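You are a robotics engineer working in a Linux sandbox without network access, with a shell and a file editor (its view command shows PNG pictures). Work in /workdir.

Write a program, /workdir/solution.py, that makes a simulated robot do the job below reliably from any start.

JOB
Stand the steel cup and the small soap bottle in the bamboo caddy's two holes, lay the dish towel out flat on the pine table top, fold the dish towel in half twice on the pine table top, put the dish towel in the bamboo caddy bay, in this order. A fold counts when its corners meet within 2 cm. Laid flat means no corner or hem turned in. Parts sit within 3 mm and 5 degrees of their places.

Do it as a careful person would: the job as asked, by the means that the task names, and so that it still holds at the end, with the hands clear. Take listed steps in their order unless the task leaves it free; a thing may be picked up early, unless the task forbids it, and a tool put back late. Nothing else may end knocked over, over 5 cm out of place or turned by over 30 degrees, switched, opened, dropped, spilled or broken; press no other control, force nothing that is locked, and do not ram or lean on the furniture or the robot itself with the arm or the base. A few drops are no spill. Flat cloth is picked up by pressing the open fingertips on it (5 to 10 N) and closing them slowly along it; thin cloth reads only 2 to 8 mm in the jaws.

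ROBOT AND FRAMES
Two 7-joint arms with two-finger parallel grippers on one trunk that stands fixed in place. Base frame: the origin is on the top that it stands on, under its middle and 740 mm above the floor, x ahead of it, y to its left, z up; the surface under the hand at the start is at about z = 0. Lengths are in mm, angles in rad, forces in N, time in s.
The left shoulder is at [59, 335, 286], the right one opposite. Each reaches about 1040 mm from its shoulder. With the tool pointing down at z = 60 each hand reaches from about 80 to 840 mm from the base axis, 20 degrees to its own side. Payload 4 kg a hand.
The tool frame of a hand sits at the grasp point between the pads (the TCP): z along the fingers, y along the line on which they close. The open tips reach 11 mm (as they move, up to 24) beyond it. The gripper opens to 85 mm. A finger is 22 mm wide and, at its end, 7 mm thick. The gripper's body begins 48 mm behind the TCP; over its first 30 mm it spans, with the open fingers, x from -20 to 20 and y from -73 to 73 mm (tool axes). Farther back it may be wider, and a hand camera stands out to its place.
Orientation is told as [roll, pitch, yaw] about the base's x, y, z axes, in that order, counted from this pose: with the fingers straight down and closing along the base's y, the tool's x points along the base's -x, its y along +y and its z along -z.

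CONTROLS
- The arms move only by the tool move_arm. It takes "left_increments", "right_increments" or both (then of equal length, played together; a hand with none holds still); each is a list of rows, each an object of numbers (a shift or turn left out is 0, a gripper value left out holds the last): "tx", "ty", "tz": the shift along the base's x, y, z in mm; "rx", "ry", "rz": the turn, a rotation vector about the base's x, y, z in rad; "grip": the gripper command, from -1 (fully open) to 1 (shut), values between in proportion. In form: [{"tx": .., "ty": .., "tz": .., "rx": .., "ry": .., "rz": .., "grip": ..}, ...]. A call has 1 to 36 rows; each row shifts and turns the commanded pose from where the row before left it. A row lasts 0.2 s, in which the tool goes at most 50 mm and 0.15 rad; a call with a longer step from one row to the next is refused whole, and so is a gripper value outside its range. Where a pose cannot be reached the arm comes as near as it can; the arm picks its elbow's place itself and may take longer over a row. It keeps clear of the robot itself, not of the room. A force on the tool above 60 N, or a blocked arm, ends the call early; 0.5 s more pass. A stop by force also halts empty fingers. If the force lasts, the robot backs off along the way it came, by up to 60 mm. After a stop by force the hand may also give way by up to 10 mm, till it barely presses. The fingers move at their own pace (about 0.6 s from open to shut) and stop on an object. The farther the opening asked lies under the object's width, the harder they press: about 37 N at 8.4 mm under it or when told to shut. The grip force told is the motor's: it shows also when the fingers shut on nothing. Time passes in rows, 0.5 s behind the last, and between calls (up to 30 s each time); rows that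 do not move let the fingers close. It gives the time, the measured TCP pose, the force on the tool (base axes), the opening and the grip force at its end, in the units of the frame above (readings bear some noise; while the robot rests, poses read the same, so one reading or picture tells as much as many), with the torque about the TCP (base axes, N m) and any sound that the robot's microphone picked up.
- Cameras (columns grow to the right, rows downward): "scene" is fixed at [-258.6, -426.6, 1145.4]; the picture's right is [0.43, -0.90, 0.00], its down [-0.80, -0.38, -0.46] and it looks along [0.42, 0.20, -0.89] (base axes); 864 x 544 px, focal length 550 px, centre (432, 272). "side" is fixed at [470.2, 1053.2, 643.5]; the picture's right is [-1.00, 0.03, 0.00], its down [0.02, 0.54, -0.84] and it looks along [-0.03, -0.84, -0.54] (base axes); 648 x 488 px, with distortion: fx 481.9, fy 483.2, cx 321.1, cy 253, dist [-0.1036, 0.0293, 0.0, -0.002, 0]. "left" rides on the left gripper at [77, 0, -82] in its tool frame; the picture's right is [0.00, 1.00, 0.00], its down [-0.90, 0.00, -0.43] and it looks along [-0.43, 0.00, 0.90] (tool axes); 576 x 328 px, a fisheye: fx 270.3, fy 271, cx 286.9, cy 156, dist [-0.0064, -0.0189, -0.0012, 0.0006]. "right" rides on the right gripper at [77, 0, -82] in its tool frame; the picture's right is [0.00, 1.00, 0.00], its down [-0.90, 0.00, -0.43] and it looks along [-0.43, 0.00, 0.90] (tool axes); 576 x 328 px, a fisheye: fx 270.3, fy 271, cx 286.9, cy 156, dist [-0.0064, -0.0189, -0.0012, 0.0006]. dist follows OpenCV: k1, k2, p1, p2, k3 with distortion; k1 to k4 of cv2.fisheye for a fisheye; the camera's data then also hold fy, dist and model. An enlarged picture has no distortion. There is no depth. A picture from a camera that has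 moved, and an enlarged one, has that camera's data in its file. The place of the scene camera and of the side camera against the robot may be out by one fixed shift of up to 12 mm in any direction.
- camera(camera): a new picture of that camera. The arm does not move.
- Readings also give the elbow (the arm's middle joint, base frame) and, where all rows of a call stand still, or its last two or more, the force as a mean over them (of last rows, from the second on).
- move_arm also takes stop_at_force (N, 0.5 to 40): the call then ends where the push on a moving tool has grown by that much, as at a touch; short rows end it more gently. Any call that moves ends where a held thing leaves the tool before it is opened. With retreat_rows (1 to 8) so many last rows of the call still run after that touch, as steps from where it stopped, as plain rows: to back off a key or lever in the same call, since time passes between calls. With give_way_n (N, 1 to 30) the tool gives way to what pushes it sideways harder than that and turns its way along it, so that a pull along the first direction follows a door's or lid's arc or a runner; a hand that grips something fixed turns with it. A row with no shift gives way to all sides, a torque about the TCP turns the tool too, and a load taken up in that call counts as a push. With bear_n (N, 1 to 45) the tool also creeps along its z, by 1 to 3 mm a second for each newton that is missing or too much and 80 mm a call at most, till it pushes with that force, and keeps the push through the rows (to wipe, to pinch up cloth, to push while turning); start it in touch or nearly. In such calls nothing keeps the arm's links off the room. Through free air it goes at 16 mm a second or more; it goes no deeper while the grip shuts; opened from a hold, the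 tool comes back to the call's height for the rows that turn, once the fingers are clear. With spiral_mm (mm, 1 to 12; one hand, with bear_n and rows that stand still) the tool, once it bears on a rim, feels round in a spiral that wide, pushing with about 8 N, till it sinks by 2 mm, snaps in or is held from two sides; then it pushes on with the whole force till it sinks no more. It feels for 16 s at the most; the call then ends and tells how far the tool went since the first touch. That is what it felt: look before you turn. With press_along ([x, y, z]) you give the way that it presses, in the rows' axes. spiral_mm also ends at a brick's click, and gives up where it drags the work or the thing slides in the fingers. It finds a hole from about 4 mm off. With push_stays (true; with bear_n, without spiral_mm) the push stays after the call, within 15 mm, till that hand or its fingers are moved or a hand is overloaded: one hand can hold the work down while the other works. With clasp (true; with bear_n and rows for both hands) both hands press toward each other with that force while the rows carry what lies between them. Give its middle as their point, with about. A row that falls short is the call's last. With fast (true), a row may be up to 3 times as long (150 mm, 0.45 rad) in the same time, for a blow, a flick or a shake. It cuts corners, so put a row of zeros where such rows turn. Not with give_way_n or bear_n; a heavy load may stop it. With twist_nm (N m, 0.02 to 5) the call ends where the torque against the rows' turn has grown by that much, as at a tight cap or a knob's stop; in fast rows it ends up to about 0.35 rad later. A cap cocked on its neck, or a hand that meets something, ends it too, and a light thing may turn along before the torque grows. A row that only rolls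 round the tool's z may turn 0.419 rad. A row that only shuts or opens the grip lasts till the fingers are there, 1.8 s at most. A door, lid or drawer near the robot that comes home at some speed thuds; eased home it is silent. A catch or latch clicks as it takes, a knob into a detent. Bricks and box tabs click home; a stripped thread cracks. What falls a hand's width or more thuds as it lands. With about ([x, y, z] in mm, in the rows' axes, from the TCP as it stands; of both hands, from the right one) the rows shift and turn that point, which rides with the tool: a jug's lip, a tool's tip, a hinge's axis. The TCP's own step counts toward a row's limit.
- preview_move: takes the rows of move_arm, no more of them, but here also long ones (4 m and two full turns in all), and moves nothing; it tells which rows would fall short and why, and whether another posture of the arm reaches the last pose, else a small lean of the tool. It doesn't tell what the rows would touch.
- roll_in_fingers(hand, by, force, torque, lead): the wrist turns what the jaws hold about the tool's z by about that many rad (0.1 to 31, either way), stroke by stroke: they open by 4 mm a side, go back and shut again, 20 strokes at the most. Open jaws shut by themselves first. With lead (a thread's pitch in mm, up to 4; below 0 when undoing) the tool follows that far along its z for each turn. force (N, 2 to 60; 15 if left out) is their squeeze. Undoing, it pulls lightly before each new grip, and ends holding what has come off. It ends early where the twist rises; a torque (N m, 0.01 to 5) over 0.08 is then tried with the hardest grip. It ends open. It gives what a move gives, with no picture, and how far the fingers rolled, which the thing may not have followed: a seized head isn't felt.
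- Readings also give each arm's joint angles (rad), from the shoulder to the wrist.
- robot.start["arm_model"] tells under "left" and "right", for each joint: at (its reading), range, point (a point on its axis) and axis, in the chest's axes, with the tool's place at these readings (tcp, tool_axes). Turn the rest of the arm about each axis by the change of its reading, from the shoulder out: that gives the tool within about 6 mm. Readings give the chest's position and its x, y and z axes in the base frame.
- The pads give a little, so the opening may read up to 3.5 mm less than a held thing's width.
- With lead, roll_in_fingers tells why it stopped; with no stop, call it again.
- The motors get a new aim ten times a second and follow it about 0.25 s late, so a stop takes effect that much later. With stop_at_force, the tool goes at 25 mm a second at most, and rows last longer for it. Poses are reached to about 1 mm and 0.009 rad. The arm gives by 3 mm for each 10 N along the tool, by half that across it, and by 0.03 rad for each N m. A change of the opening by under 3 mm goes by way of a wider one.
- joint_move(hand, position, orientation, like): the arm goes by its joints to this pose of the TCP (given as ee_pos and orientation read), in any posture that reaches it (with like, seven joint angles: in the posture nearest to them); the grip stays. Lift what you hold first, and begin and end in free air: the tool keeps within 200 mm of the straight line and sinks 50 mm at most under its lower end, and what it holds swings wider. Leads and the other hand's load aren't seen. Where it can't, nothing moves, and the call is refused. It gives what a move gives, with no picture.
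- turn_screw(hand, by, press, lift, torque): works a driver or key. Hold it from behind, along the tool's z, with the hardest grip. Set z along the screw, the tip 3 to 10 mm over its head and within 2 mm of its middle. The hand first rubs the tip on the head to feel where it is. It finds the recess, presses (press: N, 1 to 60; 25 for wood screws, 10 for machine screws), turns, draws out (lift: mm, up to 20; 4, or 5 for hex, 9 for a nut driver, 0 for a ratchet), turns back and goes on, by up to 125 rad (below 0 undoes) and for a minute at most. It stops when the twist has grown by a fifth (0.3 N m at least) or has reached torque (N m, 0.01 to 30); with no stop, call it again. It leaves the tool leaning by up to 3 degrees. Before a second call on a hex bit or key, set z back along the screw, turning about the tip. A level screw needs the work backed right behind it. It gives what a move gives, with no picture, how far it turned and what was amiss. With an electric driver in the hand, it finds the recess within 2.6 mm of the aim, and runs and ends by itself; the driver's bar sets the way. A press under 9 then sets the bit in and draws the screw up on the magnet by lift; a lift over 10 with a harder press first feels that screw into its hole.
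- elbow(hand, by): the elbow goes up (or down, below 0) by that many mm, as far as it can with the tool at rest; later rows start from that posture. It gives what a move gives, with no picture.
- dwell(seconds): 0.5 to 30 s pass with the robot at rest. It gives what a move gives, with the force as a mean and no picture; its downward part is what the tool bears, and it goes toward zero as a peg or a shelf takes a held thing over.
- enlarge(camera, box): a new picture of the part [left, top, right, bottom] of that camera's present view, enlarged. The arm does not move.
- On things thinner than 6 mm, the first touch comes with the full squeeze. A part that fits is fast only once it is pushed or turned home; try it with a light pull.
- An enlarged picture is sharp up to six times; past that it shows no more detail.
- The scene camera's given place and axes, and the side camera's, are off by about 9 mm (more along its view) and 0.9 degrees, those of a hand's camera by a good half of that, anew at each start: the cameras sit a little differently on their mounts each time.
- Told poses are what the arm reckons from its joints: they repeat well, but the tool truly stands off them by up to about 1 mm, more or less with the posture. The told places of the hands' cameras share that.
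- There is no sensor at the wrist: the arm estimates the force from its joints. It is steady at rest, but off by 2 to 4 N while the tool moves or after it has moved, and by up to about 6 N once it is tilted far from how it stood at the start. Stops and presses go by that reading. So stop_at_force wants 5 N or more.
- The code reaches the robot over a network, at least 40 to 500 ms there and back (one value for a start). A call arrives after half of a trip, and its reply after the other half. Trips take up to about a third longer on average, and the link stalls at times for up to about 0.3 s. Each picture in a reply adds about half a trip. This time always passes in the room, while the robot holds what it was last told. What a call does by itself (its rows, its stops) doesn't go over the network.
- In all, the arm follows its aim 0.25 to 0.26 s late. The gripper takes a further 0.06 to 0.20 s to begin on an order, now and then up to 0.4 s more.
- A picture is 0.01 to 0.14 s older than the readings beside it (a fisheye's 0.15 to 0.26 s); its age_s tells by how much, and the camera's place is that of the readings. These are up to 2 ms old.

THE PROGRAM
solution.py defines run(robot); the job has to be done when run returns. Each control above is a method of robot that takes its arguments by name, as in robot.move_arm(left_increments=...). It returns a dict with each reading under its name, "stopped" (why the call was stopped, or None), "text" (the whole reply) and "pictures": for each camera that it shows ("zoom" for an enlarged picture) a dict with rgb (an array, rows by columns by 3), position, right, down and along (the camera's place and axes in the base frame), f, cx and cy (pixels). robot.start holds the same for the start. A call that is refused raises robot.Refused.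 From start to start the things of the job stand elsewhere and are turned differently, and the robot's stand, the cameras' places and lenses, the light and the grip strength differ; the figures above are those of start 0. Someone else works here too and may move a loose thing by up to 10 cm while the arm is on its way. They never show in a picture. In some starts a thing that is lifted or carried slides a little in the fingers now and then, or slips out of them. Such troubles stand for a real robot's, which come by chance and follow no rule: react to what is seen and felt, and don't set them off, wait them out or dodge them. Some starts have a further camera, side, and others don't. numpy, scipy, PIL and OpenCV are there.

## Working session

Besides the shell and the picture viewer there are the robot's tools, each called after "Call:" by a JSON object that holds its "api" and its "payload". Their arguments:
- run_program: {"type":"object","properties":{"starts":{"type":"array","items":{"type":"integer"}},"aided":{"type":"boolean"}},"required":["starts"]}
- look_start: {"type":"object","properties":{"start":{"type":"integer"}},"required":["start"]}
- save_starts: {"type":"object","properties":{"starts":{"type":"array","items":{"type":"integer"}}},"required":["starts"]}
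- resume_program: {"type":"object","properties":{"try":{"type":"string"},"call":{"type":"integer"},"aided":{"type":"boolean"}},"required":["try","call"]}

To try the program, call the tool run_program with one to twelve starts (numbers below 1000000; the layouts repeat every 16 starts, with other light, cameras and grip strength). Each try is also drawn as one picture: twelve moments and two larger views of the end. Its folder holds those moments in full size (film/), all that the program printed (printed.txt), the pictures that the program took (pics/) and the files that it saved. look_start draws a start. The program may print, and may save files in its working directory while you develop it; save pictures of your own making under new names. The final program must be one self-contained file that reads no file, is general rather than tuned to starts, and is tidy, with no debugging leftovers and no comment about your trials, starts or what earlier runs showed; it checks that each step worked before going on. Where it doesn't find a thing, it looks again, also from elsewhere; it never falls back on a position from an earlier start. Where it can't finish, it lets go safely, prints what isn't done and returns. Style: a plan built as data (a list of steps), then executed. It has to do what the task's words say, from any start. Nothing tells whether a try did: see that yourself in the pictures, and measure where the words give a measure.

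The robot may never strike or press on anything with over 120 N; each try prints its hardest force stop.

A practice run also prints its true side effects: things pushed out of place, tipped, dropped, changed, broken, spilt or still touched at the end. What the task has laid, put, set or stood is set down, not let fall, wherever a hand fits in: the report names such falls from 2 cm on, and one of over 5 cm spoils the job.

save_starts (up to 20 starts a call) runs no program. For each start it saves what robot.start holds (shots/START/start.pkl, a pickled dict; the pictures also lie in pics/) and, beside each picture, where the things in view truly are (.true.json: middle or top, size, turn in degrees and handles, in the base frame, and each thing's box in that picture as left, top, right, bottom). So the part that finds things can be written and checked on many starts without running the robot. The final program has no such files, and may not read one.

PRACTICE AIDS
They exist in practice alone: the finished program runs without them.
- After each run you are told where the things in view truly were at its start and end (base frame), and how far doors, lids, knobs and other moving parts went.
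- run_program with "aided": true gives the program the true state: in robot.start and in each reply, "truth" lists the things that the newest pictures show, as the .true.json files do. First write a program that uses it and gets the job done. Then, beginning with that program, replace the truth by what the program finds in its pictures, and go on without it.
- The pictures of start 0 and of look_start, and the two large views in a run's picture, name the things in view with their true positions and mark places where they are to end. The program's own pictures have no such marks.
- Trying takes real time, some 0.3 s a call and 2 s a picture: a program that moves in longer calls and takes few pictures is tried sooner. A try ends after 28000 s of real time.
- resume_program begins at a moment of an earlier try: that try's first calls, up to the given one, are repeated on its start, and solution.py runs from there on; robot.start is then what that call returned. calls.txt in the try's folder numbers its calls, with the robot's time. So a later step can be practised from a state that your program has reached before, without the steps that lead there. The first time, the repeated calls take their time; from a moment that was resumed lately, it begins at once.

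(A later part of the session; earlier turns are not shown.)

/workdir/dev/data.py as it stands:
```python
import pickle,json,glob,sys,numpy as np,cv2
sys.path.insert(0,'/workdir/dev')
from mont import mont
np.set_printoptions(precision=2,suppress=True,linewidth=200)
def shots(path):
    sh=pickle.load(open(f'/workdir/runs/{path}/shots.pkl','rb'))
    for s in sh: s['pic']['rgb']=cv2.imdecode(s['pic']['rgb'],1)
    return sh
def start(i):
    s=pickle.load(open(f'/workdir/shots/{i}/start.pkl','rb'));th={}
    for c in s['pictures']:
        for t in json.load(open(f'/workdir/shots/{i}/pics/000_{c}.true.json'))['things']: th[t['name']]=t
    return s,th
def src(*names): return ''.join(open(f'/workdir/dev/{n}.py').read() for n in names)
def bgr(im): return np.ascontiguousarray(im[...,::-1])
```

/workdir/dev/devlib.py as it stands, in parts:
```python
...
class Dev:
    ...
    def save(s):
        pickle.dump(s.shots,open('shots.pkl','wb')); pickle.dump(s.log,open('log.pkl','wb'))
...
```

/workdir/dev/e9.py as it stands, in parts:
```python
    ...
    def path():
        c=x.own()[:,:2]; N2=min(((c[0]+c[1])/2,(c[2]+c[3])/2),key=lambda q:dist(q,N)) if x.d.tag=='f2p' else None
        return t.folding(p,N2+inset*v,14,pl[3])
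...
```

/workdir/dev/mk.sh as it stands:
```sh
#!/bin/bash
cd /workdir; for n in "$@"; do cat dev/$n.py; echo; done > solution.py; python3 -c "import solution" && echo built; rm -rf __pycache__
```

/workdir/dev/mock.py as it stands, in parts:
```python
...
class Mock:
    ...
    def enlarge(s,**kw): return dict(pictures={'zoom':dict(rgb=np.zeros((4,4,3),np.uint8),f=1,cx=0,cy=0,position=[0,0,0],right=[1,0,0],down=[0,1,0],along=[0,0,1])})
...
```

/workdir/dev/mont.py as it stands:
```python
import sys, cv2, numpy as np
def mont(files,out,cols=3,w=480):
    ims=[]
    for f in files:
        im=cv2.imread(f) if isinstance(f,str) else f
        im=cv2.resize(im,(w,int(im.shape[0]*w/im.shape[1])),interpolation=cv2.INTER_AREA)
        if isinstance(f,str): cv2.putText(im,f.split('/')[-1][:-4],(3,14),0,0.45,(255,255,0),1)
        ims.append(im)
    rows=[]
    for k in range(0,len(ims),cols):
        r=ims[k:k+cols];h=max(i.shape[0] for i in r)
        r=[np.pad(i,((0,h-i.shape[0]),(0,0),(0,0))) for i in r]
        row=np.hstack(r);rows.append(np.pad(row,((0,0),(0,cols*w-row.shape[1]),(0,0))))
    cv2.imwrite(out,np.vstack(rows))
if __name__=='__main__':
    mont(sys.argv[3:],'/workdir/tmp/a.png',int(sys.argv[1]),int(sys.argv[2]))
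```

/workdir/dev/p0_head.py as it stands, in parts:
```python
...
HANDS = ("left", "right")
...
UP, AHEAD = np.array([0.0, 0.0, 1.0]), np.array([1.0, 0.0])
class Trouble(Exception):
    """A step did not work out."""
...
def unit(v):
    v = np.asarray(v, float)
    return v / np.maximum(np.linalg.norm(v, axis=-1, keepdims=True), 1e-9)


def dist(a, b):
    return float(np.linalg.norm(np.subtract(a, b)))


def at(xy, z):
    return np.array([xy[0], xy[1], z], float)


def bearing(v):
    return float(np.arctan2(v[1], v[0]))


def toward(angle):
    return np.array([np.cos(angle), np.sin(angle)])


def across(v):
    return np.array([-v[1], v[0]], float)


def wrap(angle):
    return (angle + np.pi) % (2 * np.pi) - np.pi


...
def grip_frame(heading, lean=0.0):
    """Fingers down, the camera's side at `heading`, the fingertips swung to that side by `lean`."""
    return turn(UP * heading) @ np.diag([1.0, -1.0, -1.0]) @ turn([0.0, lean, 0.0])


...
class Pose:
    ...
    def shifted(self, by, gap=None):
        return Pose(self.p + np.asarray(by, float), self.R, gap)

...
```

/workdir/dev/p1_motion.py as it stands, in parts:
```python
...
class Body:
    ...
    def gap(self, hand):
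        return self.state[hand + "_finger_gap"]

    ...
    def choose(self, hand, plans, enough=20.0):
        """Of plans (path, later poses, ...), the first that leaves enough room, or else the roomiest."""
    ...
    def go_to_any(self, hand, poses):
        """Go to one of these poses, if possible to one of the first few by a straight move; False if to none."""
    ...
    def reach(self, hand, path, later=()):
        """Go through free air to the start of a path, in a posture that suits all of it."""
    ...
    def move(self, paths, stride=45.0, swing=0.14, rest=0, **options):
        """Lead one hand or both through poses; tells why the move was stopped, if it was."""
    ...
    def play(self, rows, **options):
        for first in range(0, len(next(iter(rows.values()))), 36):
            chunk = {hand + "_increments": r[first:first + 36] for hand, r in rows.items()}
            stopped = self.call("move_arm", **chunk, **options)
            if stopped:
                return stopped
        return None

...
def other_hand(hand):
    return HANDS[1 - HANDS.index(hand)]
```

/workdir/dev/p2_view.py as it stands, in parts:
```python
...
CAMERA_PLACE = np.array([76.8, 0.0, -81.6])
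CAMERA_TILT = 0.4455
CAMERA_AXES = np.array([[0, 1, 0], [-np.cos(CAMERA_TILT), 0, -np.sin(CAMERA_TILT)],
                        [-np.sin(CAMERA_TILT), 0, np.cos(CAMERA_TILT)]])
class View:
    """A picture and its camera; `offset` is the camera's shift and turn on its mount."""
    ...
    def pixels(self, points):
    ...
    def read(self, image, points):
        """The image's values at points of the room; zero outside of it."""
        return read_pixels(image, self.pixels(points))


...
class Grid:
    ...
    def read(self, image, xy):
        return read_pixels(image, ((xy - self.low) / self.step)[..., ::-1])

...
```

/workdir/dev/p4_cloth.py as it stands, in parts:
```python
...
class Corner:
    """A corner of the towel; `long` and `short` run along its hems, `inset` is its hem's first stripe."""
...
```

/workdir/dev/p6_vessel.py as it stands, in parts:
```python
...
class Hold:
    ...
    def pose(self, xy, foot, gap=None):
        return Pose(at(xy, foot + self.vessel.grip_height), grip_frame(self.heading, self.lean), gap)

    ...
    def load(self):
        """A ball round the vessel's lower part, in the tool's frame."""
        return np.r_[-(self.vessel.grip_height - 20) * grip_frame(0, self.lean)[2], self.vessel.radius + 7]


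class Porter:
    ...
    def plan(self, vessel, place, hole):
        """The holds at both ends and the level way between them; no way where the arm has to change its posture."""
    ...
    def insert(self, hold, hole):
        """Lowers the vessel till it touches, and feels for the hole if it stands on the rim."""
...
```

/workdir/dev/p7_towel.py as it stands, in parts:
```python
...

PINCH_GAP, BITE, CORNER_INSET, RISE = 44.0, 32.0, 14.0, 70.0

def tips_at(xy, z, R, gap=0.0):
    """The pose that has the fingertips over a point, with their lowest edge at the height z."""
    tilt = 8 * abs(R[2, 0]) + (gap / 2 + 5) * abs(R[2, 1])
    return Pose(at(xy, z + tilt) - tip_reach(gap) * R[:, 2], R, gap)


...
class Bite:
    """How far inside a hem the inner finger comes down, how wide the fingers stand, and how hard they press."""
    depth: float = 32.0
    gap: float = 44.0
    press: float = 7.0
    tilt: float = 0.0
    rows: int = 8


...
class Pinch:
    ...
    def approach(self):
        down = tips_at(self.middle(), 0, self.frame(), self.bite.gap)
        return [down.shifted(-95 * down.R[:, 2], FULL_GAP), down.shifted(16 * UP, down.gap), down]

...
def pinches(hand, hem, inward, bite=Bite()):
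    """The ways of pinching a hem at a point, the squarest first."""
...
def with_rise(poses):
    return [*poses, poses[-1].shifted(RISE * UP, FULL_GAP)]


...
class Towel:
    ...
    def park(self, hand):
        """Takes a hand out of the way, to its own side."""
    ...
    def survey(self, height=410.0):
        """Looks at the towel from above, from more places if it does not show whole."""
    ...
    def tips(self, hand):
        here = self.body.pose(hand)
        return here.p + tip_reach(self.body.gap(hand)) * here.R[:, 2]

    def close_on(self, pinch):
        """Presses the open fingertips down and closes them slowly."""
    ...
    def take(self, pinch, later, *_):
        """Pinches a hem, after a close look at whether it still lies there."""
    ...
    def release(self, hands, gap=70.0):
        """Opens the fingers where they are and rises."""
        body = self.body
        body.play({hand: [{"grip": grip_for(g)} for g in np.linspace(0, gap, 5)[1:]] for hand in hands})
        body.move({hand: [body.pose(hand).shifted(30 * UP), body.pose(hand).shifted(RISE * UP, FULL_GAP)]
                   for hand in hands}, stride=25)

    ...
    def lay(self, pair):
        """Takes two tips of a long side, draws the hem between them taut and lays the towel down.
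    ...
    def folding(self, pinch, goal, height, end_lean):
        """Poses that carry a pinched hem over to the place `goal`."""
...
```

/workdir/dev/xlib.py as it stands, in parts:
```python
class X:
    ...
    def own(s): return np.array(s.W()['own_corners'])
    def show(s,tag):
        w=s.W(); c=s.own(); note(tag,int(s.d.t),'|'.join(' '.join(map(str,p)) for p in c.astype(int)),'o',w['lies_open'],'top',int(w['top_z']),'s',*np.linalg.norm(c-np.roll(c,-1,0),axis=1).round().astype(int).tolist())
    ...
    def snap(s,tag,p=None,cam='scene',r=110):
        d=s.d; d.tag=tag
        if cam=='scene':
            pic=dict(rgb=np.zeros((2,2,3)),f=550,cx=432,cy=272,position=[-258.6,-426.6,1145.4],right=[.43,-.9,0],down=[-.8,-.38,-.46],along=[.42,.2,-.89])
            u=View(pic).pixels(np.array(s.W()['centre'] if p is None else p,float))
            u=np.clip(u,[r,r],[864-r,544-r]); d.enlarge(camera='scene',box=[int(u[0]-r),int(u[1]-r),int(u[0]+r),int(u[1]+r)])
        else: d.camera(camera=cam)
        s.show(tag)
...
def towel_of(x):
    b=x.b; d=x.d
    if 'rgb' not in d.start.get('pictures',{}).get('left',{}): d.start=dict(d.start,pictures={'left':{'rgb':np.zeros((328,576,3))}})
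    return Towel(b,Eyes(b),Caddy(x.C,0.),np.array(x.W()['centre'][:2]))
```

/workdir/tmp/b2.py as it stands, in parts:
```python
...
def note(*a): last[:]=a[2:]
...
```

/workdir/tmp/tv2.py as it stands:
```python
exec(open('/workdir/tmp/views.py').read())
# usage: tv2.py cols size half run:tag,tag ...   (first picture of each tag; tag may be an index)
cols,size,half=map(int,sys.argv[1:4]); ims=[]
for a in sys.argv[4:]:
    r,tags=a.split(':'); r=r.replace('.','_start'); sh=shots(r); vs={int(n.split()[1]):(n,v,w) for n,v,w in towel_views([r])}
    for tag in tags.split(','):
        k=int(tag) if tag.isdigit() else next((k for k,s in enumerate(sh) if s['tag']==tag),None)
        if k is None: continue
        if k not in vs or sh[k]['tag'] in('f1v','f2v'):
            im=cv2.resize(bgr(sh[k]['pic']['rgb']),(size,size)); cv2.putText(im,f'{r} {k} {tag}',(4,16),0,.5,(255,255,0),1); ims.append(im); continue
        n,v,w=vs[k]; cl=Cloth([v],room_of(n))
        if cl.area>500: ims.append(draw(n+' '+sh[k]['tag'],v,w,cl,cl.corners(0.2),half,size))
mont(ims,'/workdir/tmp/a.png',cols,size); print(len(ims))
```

View /workdir/tmp/a.png

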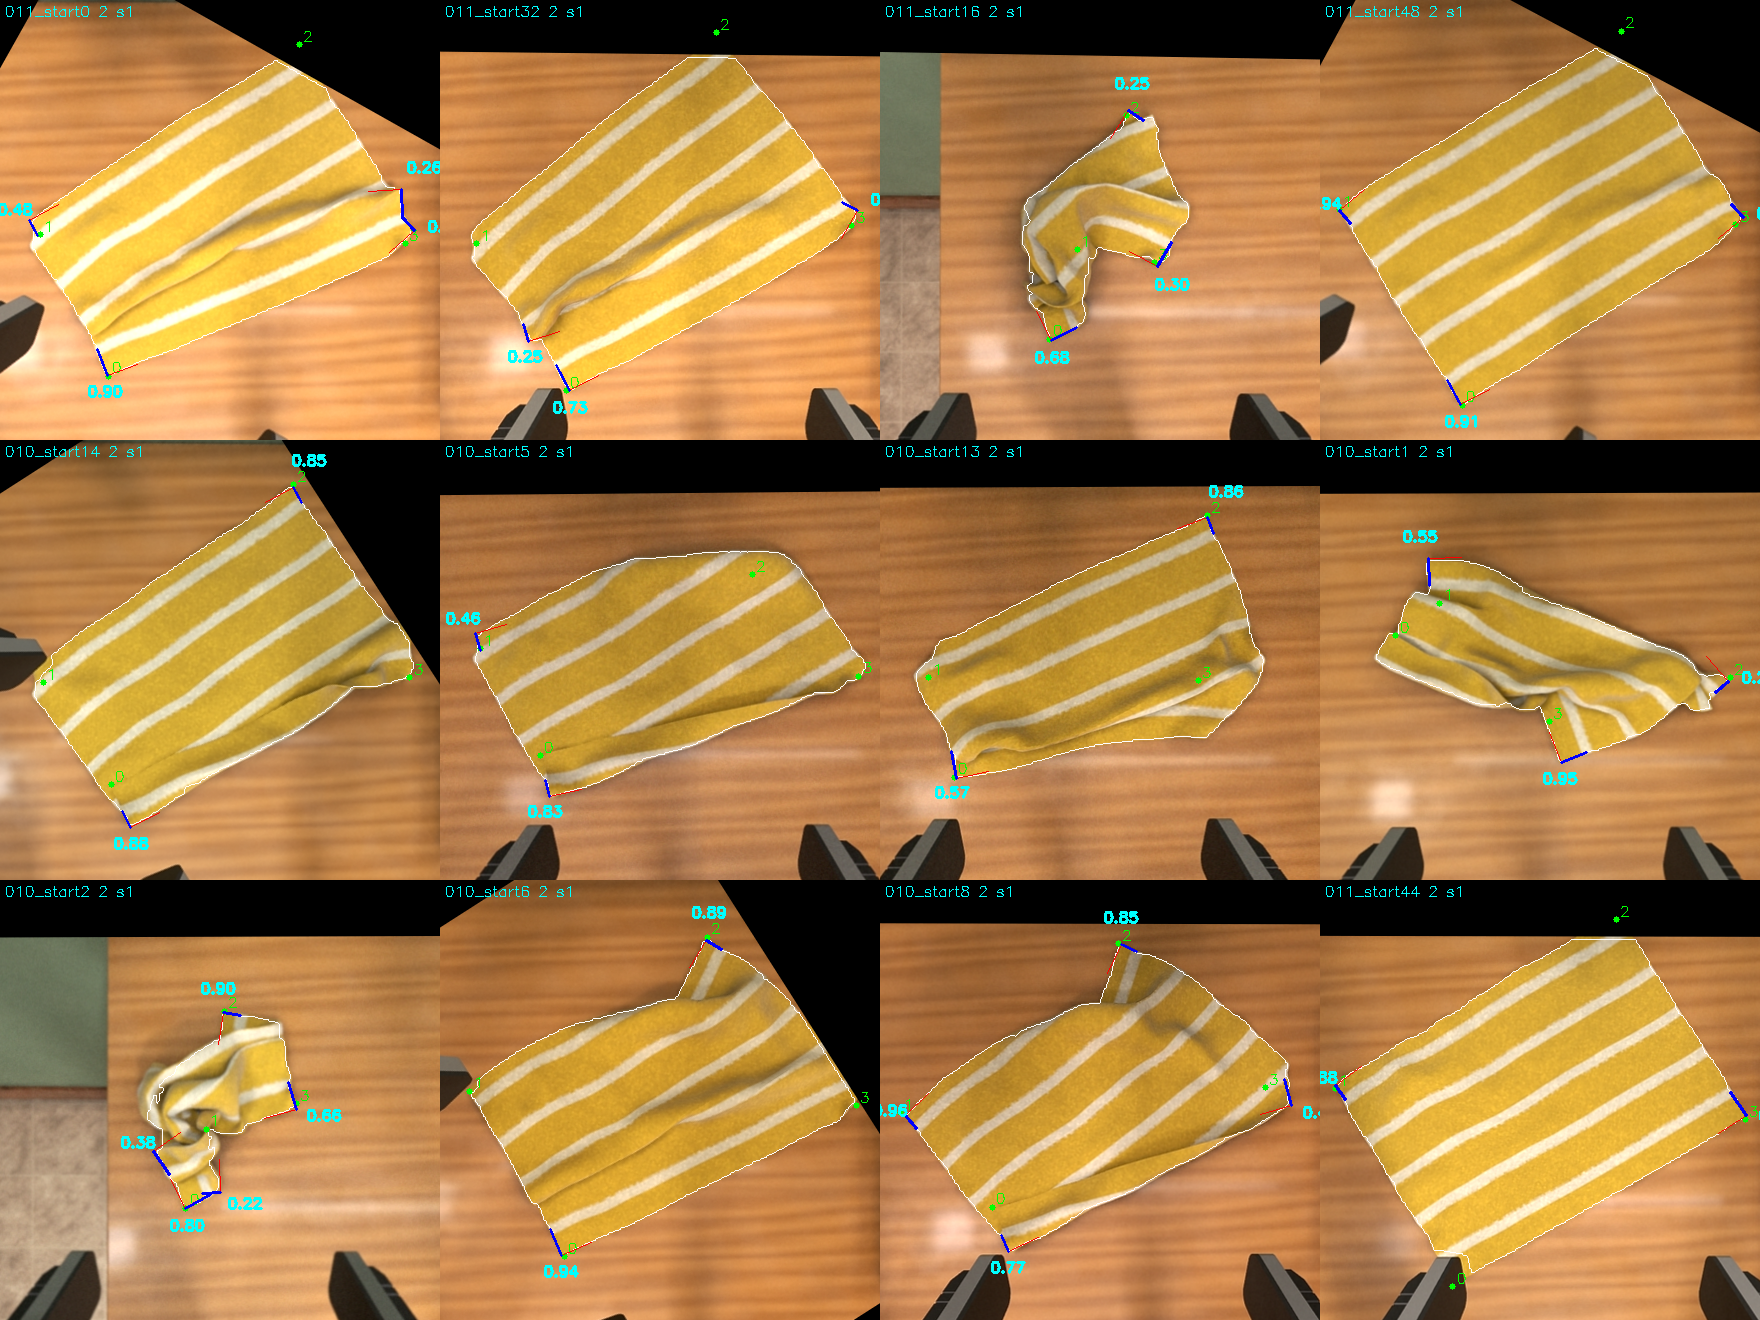

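```bash
cd /workdir && python3 - <<'E'
s=open('dev/p7_towel.py').read()
s=s.replace("PINCH_GAP, BITE, CORNER_INSET, RISE = 44.0, 32.0, 14.0, 70.0","BITE, CORNER_INSET, RISE = 42.0, 14.0, 70.0").replace("depth: float = 32.0\n    gap: float = 44.0","depth: float = 42.0\n    gap: float = 48.0")
open('dev/p7_towel.py','w').write(s)
E
cat > dev/e13.py <<'E'
def true_corner(x,i,j):
    c=x.own()[:,:2]; u=unit(c[j]-c[i]); n=across(u); n=n*np.sign(n@(c.mean(0)-c[i])); return Corner(c[i],u,n,0,1.)
def run(robot):
    x=X(robot); b=x.b; d=x.d; t=towel_of(x)
    t.take=lambda p,later,*_:(b.reach(p.hand,p.approach(),with_rise(later)),t.close_on(p))
    def sn(tag): x.snap(tag,p=(600,t.middle_y+60,150),r=110)
    def flick(tag,rows):
        note(tag,b.play({h:[dict(zip(('tx','tz'),r)) for r in rows]+[{'tx':0}]*6 for h in HANDS},fast=True),b.gap('left'),b.gap('right')); sn(tag)
    def watch(tag):
        sn('hang')
        flick('x4',[(-110,0),(110,0)]*3)
        flick('x8',[(-70,0),(-70,0),(70,0),(70,0)]*2)
        flick('z4',[(0,-80),(0,80)]*3)
    t.watch=watch
    try:
        x.snap('s'); note(t.lay((true_corner(x,0,3),true_corner(x,3,0)))); d.tag='end'; t.survey(); x.show('end')
    except Trouble as e: print('TROUBLE',e)
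    finally: d.save(); print(open('notes.txt').read())
E
dev/mk.sh p0_head p1_motion p2_view p3_find p4_cloth p5_eyes p6_vessel p7_towel devlib xlib e13
```

```text
built
```

Call:
{"api": "resume_program", "payload": {"try": "011_start32", "call": 21, "aided": true}}

```text
start 32: the program ran to its end; ended at 140 s after 30 calls; force stops 0; side effects: none; picture: runs/014_start32/film.png
truly, at the start (base frame, mm): steel brush cup middle [531.0, -520.0, 43.0], turned -88.0 degrees; small soap bottle middle [174.0, -535.0, 59.0], turned -99.0 degrees; dish towel middle [457.0, 392.0, 24.0], its own corners [[326.0, 427.0, 3.0], [436.0, 393.0, 2.0], [599.0, 332.0, 15.0], [430.0, 287.0, 1.0]], 24% lying open; pine table top top [348.0, -25.0, 0.0], turned -90.0 degrees; bamboo caddy bay top [444.0, -345.0, 6.0], turned -90.0 degrees; bamboo caddy middle [408.0, -345.0, 20.0], turned -90.0 degrees
truly, at the end (base frame, mm): steel brush cup middle [531.0, -520.0, 43.0], turned -88.0 degrees; small soap bottle middle [174.0, -535.0, 59.0], turned -99.0 degrees; dish towel middle [468.0, 10.0, 1.0], its own corners [[325.0, 218.0, 4.0], [596.0, 199.0, 1.0], [611.0, -199.0, 6.0], [325.0, -181.0, 1.0]], 98% lying open; pine table top top [348.0, -25.0, 0.0], turned -90.0 degrees; bamboo caddy bay top [444.0, -345.0, 6.0], turned -90.0 degrees; bamboo caddy middle [408.0, -345.0, 20.0], turned -90.0 degrees
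s 0 260 159 1|440 269 1|699 -25 7|462 -191 1 o 0.91 top 35 s 211 392 289 404
pinch left 0 5.6 2.8
pinch right 0 8.1 8.7
taut 382
hang 108 676 223 309|681 215 70|694 -186 50|671 -179 313 o 0.13 top 319 s 239 402 264 402
x4 None 2.5 1.9
x4 114 676 223 308|676 216 69|675 -187 49|671 -180 312 o 0.12 top 319 s 239 403 263 403
x8 None 2.5 1.9
x8 120 676 223 308|682 215 69|689 -187 49|670 -179 313 o 0.14 top 319 s 239 403 265 402
z4 None 2.5 1.9
z4 124 676 223 308|682 216 70|685 -188 49|671 -179 312 o 0.13 top 319 s 238 405 264 402
True
end 139 325 218 4|596 199 1|611 -199 6|325 -181 1 o 0.98 top 15 s 272 398 287 399
```

```bash
cd /workdir && python3 tmp/tv2.py 3 560 250 014.32:hang,z4,end
```

```text
3
```

View /workdir/tmp/a.png

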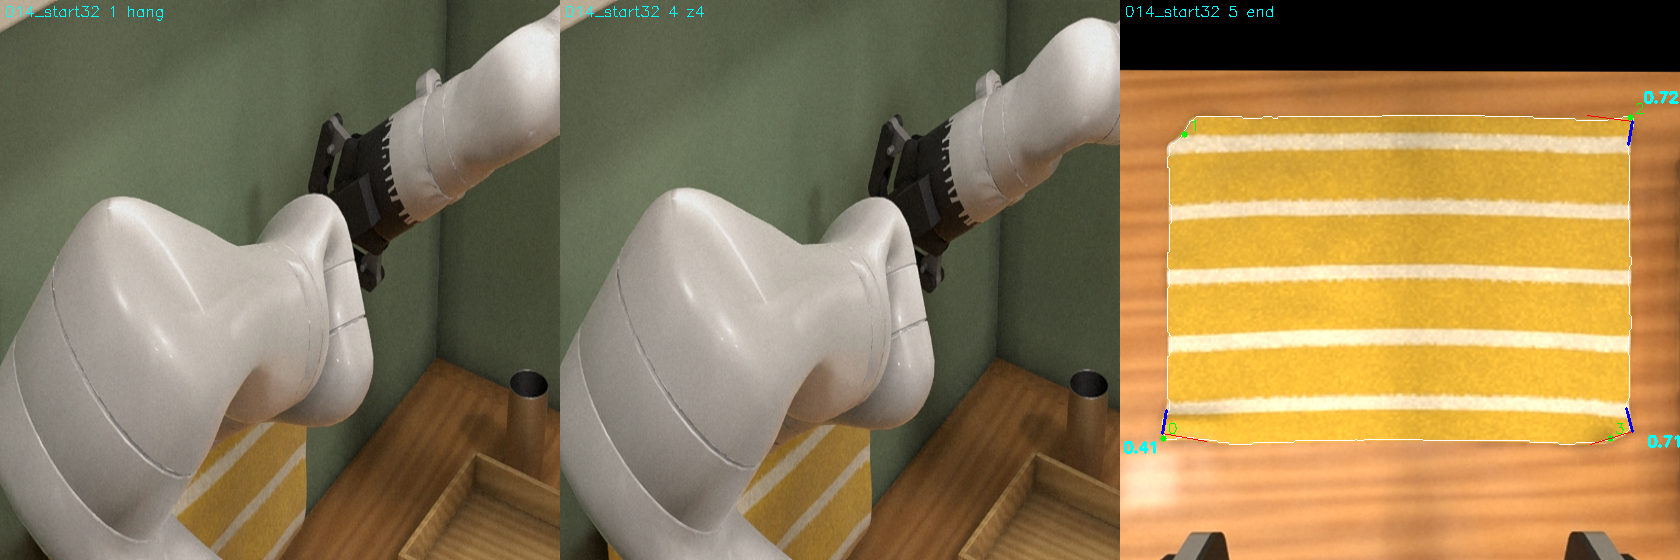

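```bash
cd /workdir && tail -3 runs/014_start32/calls.txt; cat >> dev/xlib.py <<'E'
def true_corner(x,i,j):
    c=x.own()[:,:2]; u=unit(c[j]-c[i]); n=across(u); n=n*np.sign(n@(c.mean(0)-c[i])); return Corner(c[i],u,n,0,1.)
def blind(t):
    b=t.body; t.take=lambda p,later,*_:(b.reach(p.hand,p.approach(),with_rise(later)),t.close_on(p))
def closeup(x,h,P,tag,heads,elev=1.0,far=170,half=45):
    """camera looks at P from the elevation elev, travelling along one of the headings"""
    b=x.b; P=np.array(P,float)
    def poses():
        for hd in heads:
            ray=at(toward(hd)*np.cos(elev),-np.sin(elev)); R=grip_frame(hd,CAMERA_TILT-0.25+np.pi/2-elev)
            yield Pose(P-far*ray-R@CAMERA_PLACE,R,85)
    if not b.go_to_any(h,poses()): note('no closeup',tag); return
    po=b.pose(h); loc=CAMERA_AXES@(po.R.T@(P-po.p)-CAMERA_PLACE); u=np.array([287,156])+270*loc[:2]/loc[2]; r=270*half/far
    x.d.tag=tag; x.d.enlarge(camera=h,box=[int(u[0]-r),max(int(u[1]-r),0),int(u[0]+r),max(int(u[1]-r),0)+int(2*r)]); x.show(tag); x.d.tag='w'
E
cat > dev/e14.py <<'E'
def run(robot):
    x=X(robot); b=x.b; d=x.d; t=towel_of(x); blind(t)
    try:
        x.snap('s'); c=x.own()
        closeup(x,'left',c[1],'under',(-1.6,-1.2,-2.0),0.6,190)
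        k=true_corner(x,1,0)
        pl=t.plan('left',((p,t.folding(p,p.hem+230*k.short,10,0.3)) for p in pinches('left',k.p+75*k.long,k.short)))
        t.take(*pl); b.move({'left':pl[1]},stride=20); t.release(['left'],50); x.snap('over'); c=x.own()
        closeup(x,'left',c[1],'top',(0,-0.5,0.5),1.2)
        closeup(x,'left',c[1],'side',(0,0.4,-0.4),0.6,190)
        closeup(x,'left',c[1],'side2',(-1.2,-0.9,-1.5),0.6,190)
    except Trouble as e: print('TROUBLE',e)
    finally: d.save(); print(open('notes.txt').read())
E
cat > tmp/raw.py <<'E'
import sys; sys.path.insert(0,'/workdir/dev')
from data import *
# raw.py cols size run[:tags] ...
cols,size=map(int,sys.argv[1:3]); ims=[]
for a in sys.argv[3:]:
    r,_,tags=a.partition(':'); r=r.replace('.','_start')
    for k,s in enumerate(shots(r)):
        if tags and s['tag'] not in tags.split(',') and str(k) not in tags.split(','): continue
        im=bgr(s['pic']['rgb']); im=cv2.resize(im,(size,int(size*im.shape[0]/im.shape[1])),interpolation=cv2.INTER_AREA); cv2.putText(im,f"{r.replace('_start','.')} {k} {s['tag']}",(4,16),0,.5,(255,255,0),1); ims.append(im)
mont(ims,'/workdir/tmp/a.png',cols,size); print(len(ims))
E
dev/mk.sh p0_head p1_motion p2_view p3_find p4_cloth p5_eyes p6_vessel p7_towel devlib xlib e14
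```

```text
49 136.3 s move_arm
50 139.7 s move_arm
51 139.8 s enlarge
built
```

Call:
{"api": "resume_program", "payload": {"try": "014_start32", "call": 51, "aided": true}}

```text
start 32: the program ran to its end; ended at 195 s after 25 calls; force stops 0; side effects: none; picture: runs/015_start32/film.png
truly, at the start (base frame, mm): steel brush cup middle [531.0, -520.0, 43.0], turned -88.0 degrees; small soap bottle middle [174.0, -535.0, 59.0], turned -99.0 degrees; dish towel middle [457.0, 392.0, 24.0], its own corners [[326.0, 427.0, 3.0], [436.0, 393.0, 2.0], [599.0, 332.0, 15.0], [430.0, 287.0, 1.0]], 24% lying open; pine table top top [348.0, -25.0, 0.0], turned -90.0 degrees; bamboo caddy bay top [444.0, -345.0, 6.0], turned -90.0 degrees; bamboo caddy middle [408.0, -345.0, 20.0], turned -90.0 degrees
truly, at the end (base frame, mm): steel brush cup middle [531.0, -520.0, 43.0], turned -88.0 degrees; small soap bottle middle [174.0, -535.0, 59.0], turned -99.0 degrees; dish towel middle [443.0, 148.0, 4.0], its own corners [[272.0, 45.0, 1.0], [435.0, 248.0, 4.0], [618.0, 286.0, 4.0], [608.0, 17.0, 1.0]], 68% lying open; pine table top top [348.0, -25.0, 0.0], turned -90.0 degrees; bamboo caddy bay top [444.0, -345.0, 6.0], turned -90.0 degrees; bamboo caddy middle [408.0, -345.0, 20.0], turned -90.0 degrees
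s 0 325 218 4|596 199 1|611 -199 6|325 -181 1 o 0.98 top 15 s 272 398 287 399
no closeup under
pinch left 0 5.9 4.2
over 165 369 149 1|586 32 17|619 -179 7|327 -174 1 o 0.69 top 29 s 247 214 292 326
top 168 369 149 1|586 32 17|619 -179 7|327 -174 1 o 0.69 top 29 s 247 214 292 326
side 173 368 150 1|584 3 4|619 -179 7|327 -174 1 o 0.69 top 25 s 261 185 292 327
side2 194 272 45 1|435 248 4|618 286 4|608 17 1 o 0.68 top 28 s 260 187 269 337
```

```bash
cd /workdir && python3 tmp/raw.py 4 440 015.32:under,top,side,side2
```

```text
3
```

View /workdir/tmp/a.png

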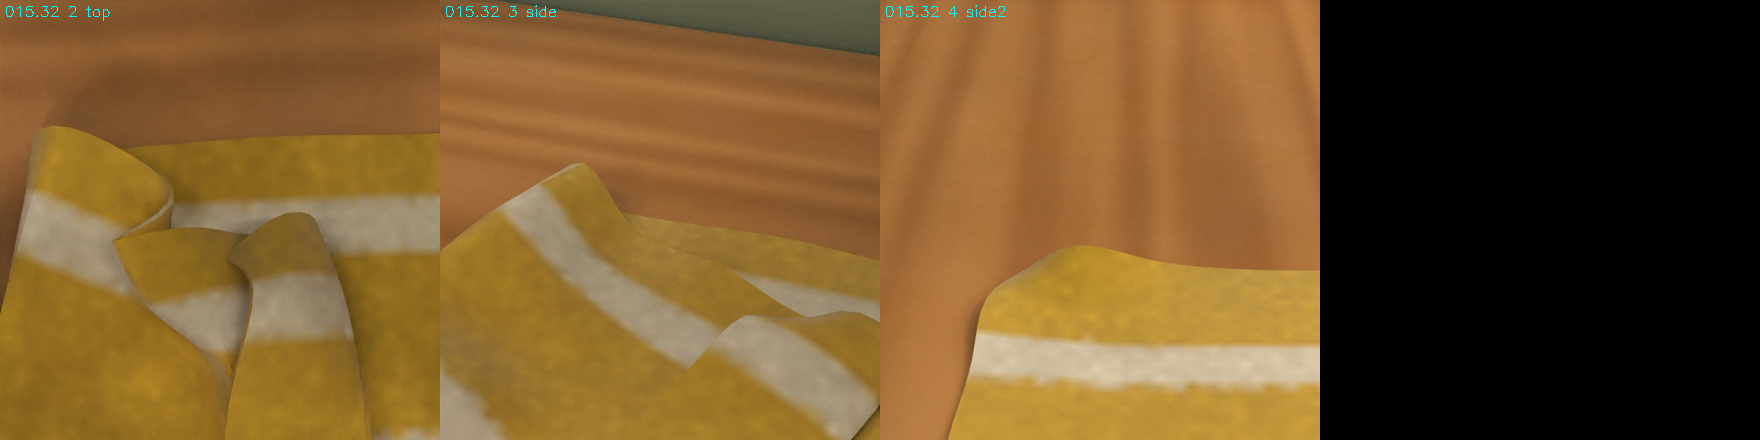

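```bash
cd /workdir && sed -n 22,51p runs/014_start32/calls.txt | tr '\n' ';'; python3 - <<'E'
import sys; sys.path.insert(0,'dev')
from data import *
L=pickle.load(open('runs/014_start32/log.pkl','rb'))
for k,l in enumerate(L):
    s=l['state']; print(k+22,l['name'],[a for a in l['kw'] if 'incr' not in a][:3],s.get('time_s'),s.get('left_finger_gap'),s.get('left_finger_force'),s.get('right_finger_gap'),s.get('right_finger_force'),s.get('left_ee_pos'))
import glob
print([ (i,'side' in start(i)[0]['pictures']) for i in range(20)])
print(glob.glob('runs/011_start32/pics/000*'))
E
```

```text
22 59.2 s enlarge;23 62.3 s move_arm;24 68.0 s joint_move;25 69.1 s move_arm;26 70.3 s move_arm;27 72.0 s move_arm;28 80.4 s move_arm;29 83.7 s joint_move;30 86.8 s joint_move;31 89.0 s joint_move;32 90.2 s move_arm;33 91.5 s move_arm;34 93.2 s move_arm;35 101.6 s move_arm;36 103.1 s move_arm;37 106.5 s move_arm;38 108.3 s move_arm;39 108.3 s enlarge;40 114.7 s move_arm;41 114.8 s enlarge;42 120.2 s move_arm;43 120.4 s enlarge;44 124.8 s move_arm;45 124.9 s enlarge;46 130.7 s move_arm;47 132.8 s move_arm;48 134.3 s move_arm;49 136.3 s move_arm;50 139.7 s move_arm;51 139.8 s enlarge;22 enlarge ['camera', 'box'] None None None None None None
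23 move_arm [] 62.3 85.2 0.0 84.9 0.0 [398.9, 377.3, 179.6]
24 joint_move ['hand', 'position', 'orientation'] 68.0 85.2 0.1 84.9 0.0 [282.5, 155.9, 117.0]
25 move_arm [] 69.1 85.2 0.1 84.9 0.0 [282.7, 156.1, 117.1]
26 move_arm [] 70.3 48.4 0.0 84.9 0.1 [282.5, 155.2, 37.8]
27 move_arm ['stop_at_force'] 72.0 48.4 0.5 84.9 0.0 [282.9, 155.8, 23.1]
28 move_arm ['bear_n', 'press_along'] 80.4 5.6 2.8 84.9 0.2 [283.5, 155.7, 25.5]
29 joint_move ['hand', 'position', 'orientation'] 83.7 5.6 2.0 84.9 0.1 [283.4, 155.7, 25.5]
30 joint_move ['hand', 'position', 'orientation'] 86.8 5.6 2.9 84.9 0.0 [283.4, 155.7, 25.5]
31 joint_move ['hand', 'position', 'orientation'] 89.0 5.6 1.6 84.9 0.0 [283.4, 155.7, 25.5]
32 move_arm [] 90.2 5.6 2.3 84.9 0.0 [283.4, 155.7, 25.5]
33 move_arm [] 91.5 5.6 2.6 48.0 0.1 [283.4, 155.7, 25.5]
34 move_arm ['stop_at_force'] 93.2 2.5 18.8 48.0 0.0 [283.5, 155.7, 25.7]
35 move_arm ['bear_n', 'press_along'] 101.6 2.5 23.5 8.1 8.7 [283.5, 155.6, 25.9]
36 move_arm [] 103.1 2.5 24.0 1.9 24.5 [282.3, 156.0, 74.3]
37 move_arm [] 106.5 2.5 23.9 1.9 23.8 [654.6, 188.8, 320.7]
38 move_arm ['stop_at_force'] 108.3 2.5 23.9 1.9 23.6 [654.1, 209.2, 321.8]
39 enlarge ['camera', 'box'] None None None None None None
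40 move_arm ['fast'] 114.7 2.5 23.8 1.9 23.2 [654.5, 209.6, 320.7]
41 enlarge ['camera', 'box'] None None None None None None
42 move_arm ['fast'] 120.2 2.5 23.9 1.9 23.9 [654.4, 209.8, 320.9]
43 enlarge ['camera', 'box'] None None None None None None
44 move_arm ['fast'] 124.8 2.5 23.7 1.9 23.7 [653.8, 209.2, 321.0]
45 enlarge ['camera', 'box'] None None None None None None
46 move_arm [] 130.7 2.5 23.9 1.9 23.5 [352.5, 206.1, 32.3]
47 move_arm [] 132.8 70.7 0.0 70.1 0.1 [352.4, 206.1, 32.2]
48 move_arm [] 134.3 85.2 0.0 85.2 0.0 [352.4, 206.1, 102.7]
49 move_arm [] 136.3 85.2 0.1 85.2 0.2 [352.4, 205.8, 102.2]
50 move_arm [] 139.7 85.2 0.1 85.2 0.1 [292.9, 18.1, 303.9]
51 enlarge ['camera', 'box'] None None None None None None
[(0, True), (1, True), (2, True), (3, True), (4, True), (5, True), (6, True), (7, True), (8, True), (9, True), (10, True), (11, True), (12, True), (13, True), (14, True), (15, True), (16, True), (17, True), (18, True), (19, True)]
['runs/011_start32/pics/000_scene.png', 'runs/011_start32/pics/000_left.json', 'runs/011_start32/pics/000_left.png', 'runs/011_start32/pics/000_scene.json', 'runs/011_start32/pics/000_right.png', 'runs/011_start32/pics/000_side.json', 'runs/011_start32/pics/000_right.json', 'runs/011_start32/pics/000_side.png']
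```

```bash
cd /workdir && cat >> dev/xlib.py <<'E'
def side(x,P,tag,half=50,cam='side'):
    d=x.d
    if cam not in x.off: d.tag='cam'; x.off[cam]=View(d.camera(camera=cam)['pictures'][cam]); d.shots.pop()
    v=x.off[cam]; P=np.array(P() if callable(P) else P,float); u=v.pixels(P); r=v.focal[0]*half/dist(P,v.position)
    d.tag=tag; d.enlarge(camera=cam,box=[int(u[0]-r),int(u[1]-r),int(u[0]-r)+int(2*r),int(u[1]-r)+int(2*r)]); x.show(tag); d.tag='w'
E
cat > dev/e15.py <<'E'
def run(robot):
    x=X(robot); b=x.b; d=x.d; t=towel_of(x); blind(t)
    def mv(dx,dz,tag):
        b.move({h:[b.pose(h).shifted([dx,0,dz])] for h in HANDS},stride=15,rest=2); d.camera(camera='side'); d.shots.pop(); side(x,x.own()[1],tag,55)
    try:
        side(x,lambda:x.own()[1],'hang',55)
        mv(-60,-55,'a'); mv(0,-15,'b'); mv(25,-15,'c'); mv(30,-15,'d'); mv(-80,0,'e'); mv(0,100,'f')
        side(x,t.tips('left'),'grip',55)
    except Trouble as e: print('TROUBLE',e)
    finally: d.save(); print(open('notes.txt').read())
E
dev/mk.sh p0_head p1_motion p2_view p3_find p4_cloth p5_eyes p6_vessel p7_towel devlib xlib e15
```

```text
built
```

Call:
{"api": "resume_program", "payload": {"try": "014_start32", "call": 38, "aided": true}}

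```text
start 32: the program ran to its end; ended at 122 s after 22 calls; force stops 0; side effects: dish towel is still touched; picture: runs/016_start32/film.png
truly, at the start (base frame, mm): steel brush cup middle [531.0, -520.0, 43.0], turned -88.0 degrees; small soap bottle middle [174.0, -535.0, 59.0], turned -99.0 degrees; dish towel middle [457.0, 392.0, 24.0], its own corners [[326.0, 427.0, 3.0], [436.0, 393.0, 2.0], [599.0, 332.0, 15.0], [430.0, 287.0, 1.0]], 24% lying open; pine table top top [348.0, -25.0, 0.0], turned -90.0 degrees; bamboo caddy bay top [444.0, -345.0, 6.0], turned -90.0 degrees; bamboo caddy middle [408.0, -345.0, 20.0], turned -90.0 degrees
truly, at the end (base frame, mm): steel brush cup middle [531.0, -520.0, 43.0], turned -88.0 degrees; small soap bottle middle [174.0, -535.0, 59.0], turned -99.0 degrees; dish towel middle [599.0, 16.0, 194.0], its own corners [[591.0, 224.0, 308.0], [607.0, 215.0, 70.0], [602.0, -187.0, 49.0], [586.0, -179.0, 312.0]], 13% lying open; pine table top top [348.0, -25.0, 0.0], turned -90.0 degrees; bamboo caddy bay top [444.0, -345.0, 6.0], turned -90.0 degrees; bamboo caddy middle [408.0, -345.0, 20.0], turned -90.0 degrees
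hang 0 676 224 308|691 216 69|683 -186 49|671 -179 313 o 0.13 top 319 s 240 403 264 403
a 110 616 224 253|632 216 14|627 -186 1|611 -180 257 o 0.12 top 263 s 240 402 257 404
b 112 616 223 238|623 216 1|626 -186 1|611 -180 242 o 0.13 top 248 s 237 402 242 403
c 114 641 224 223|622 210 1|626 -186 1|636 -179 227 o 0.23 top 233 s 223 396 226 403
d 116 671 224 208|622 210 1|626 -186 1|666 -180 211 o 0.32 top 218 s 213 396 214 404
e 118 591 223 208|621 207 1|625 -185 6|586 -179 212 o 0.21 top 219 s 210 392 210 402
f 121 591 224 308|604 215 70|599 -187 49|586 -179 312 o 0.13 top 319 s 239 403 263 403
grip 121 591 224 308|607 215 70|601 -187 49|586 -179 312 o 0.13 top 319 s 239 403 264 403
```

```bash
cd /workdir && python3 tmp/raw.py 4 400 016.32
```

```text
8
```

View /workdir/tmp/a.png

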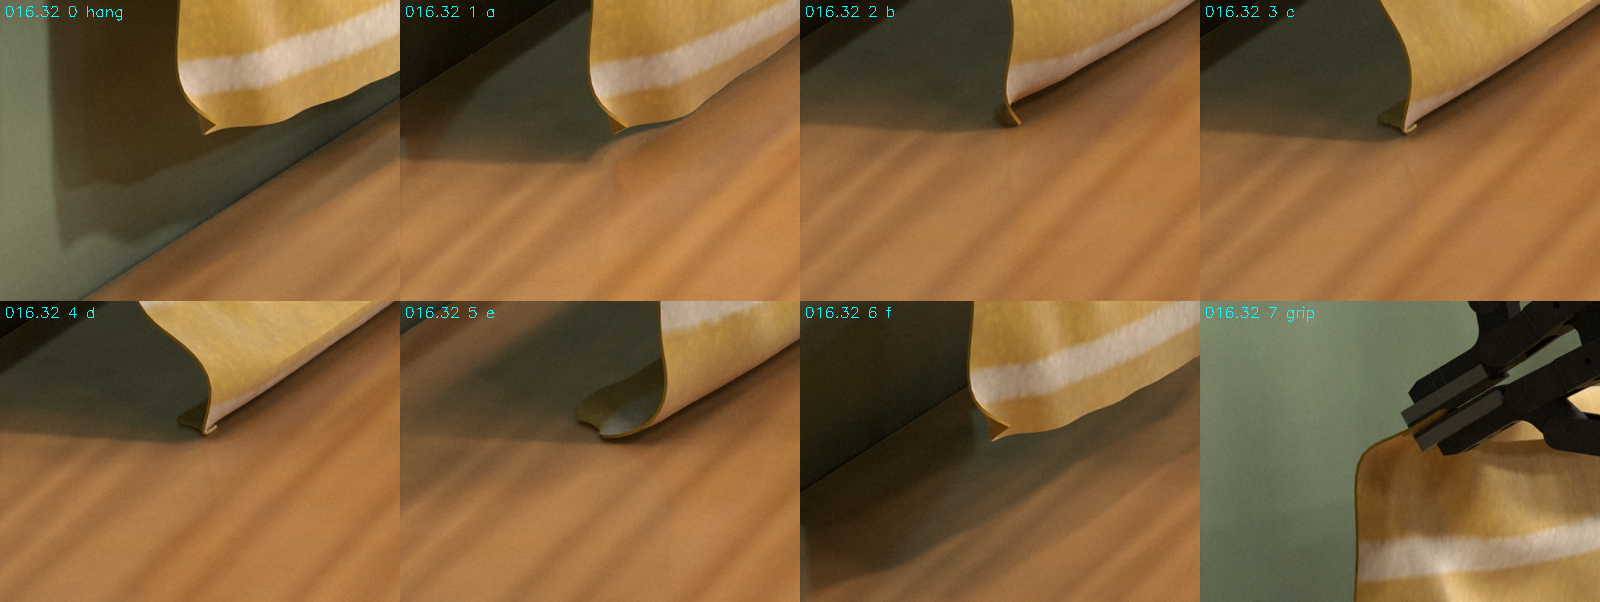

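```bash
cd /workdir && cat >> dev/xlib.py <<'E'
def press_plan(t,h,P,heading,gap=0.,moves=()):
    def ps():
        for lean in (0,0.25,0.5,-0.25):
            for hd in sorted(wrap(heading+np.array([0,np.pi])),key=abs):
                dn=tips_at(P,0,grip_frame(hd,lean),gap); yield [dn.shifted(90*UP,gap),dn],[dn.shifted(at(m,0)) for m in moves]
    pl=t.body.choose(h,ps(),10)
    if pl is None: raise Trouble('no press plan')
    t.body.reach(h,*pl); return pl[0][1]
def touch(b,h,dn):
    b.move({h:[dn.shifted(16*UP,dn.gap)]},stride=30); b.move({h:[dn.shifted(-8*UP)]},stride=5,stop_at_force=6)
def drag(b,h,moves,force,step=6,spin=0):
    rows=[{'tx':0}]*2
    for m in moves:
        n=max(int(np.linalg.norm(m[:2])/step),int(abs(m[2])/.12) if len(m)>2 else 0,1); rows+=[{'tx':m[0]/n,'ty':m[1]/n,'rz':(m[2] if len(m)>2 else 0)/n}]*n
    return b.play({h:rows},bear_n=force,press_along=[0,0,-1])
E
cat > dev/e16.py <<'E'
def run(robot):
    x=X(robot); b=x.b; d=x.d; t=towel_of(x); blind(t)
    try:
        x.snap('s')
        for h,i,inw in (('left',1,unit([-1,-1])),('right',3,unit([1,1]))):
            t.park(other_hand(h))
            for tag,off,force,moves in (('p10',0,10,[]),('in',0,8,[25*inw,-25*inw]),('tw',-3,20,[(0,0,.5),(0,0,-1),(0,0,.5)]),('hinge',-12,10,[20*inw,-20*inw]),('D',12,10,[-15*inw,15*inw]),('p35',0,35,[15*inw,-15*inw])):
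                dn=press_plan(t,h,x.own()[i,:2]+off*inw,bearing(across(inw))); touch(b,h,dn); drag(b,h,moves,force)
                b.move({h:[dn.shifted(90*UP)]},stride=25,rest=1); d.tag=tag; d.enlarge(camera=h,box=[207,70,367,230]); x.show(h+tag)
    except Trouble as e: print('TROUBLE',e)
    finally: d.save(); print(open('notes.txt').read())
E
dev/mk.sh p0_head p1_motion p2_view p3_find p4_cloth p5_eyes p6_vessel p7_towel devlib xlib e16
```

```text
built
```

Call:
{"api": "resume_program", "payload": {"try": "014_start32", "call": 51, "aided": true}}

```text
start 32: the program ran to its end; ended at 174 s after 22 calls; force stops 0; side effects: none; picture: runs/017_start32/film.png
truly, at the start (base frame, mm): steel brush cup middle [531.0, -520.0, 43.0], turned -88.0 degrees; small soap bottle middle [174.0, -535.0, 59.0], turned -99.0 degrees; dish towel middle [457.0, 392.0, 24.0], its own corners [[326.0, 427.0, 3.0], [436.0, 393.0, 2.0], [599.0, 332.0, 15.0], [430.0, 287.0, 1.0]], 24% lying open; pine table top top [348.0, -25.0, 0.0], turned -90.0 degrees; bamboo caddy bay top [444.0, -345.0, 6.0], turned -90.0 degrees; bamboo caddy middle [408.0, -345.0, 20.0], turned -90.0 degrees
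truly, at the end (base frame, mm): steel brush cup middle [531.0, -520.0, 43.0], turned -88.0 degrees; small soap bottle middle [174.0, -535.0, 59.0], turned -99.0 degrees; dish towel middle [474.0, 15.0, 1.0], its own corners [[329.0, 224.0, 1.0], [602.0, 200.0, 1.0], [616.0, -195.0, 6.0], [325.0, -181.0, 1.0]], 99% lying open; pine table top top [348.0, -25.0, 0.0], turned -90.0 degrees; bamboo caddy bay top [444.0, -345.0, 6.0], turned -90.0 degrees; bamboo caddy middle [408.0, -345.0, 20.0], turned -90.0 degrees
TROUBLE the left hand fell short of [598. 199. 114.]
s 0 325 218 4|596 199 1|611 -199 6|325 -181 1 o 0.98 top 15 s 272 398 287 399
leftp10 155 325 218 4|595 199 1|611 -199 6|325 -181 1 o 0.98 top 15 s 271 398 287 399
leftin 163 325 218 4|596 197 1|611 -199 6|325 -181 1 o 0.98 top 15 s 272 396 287 399
```

```bash
cd /workdir && python3 tmp/raw.py 7 260 017.32
```

```text
3
```

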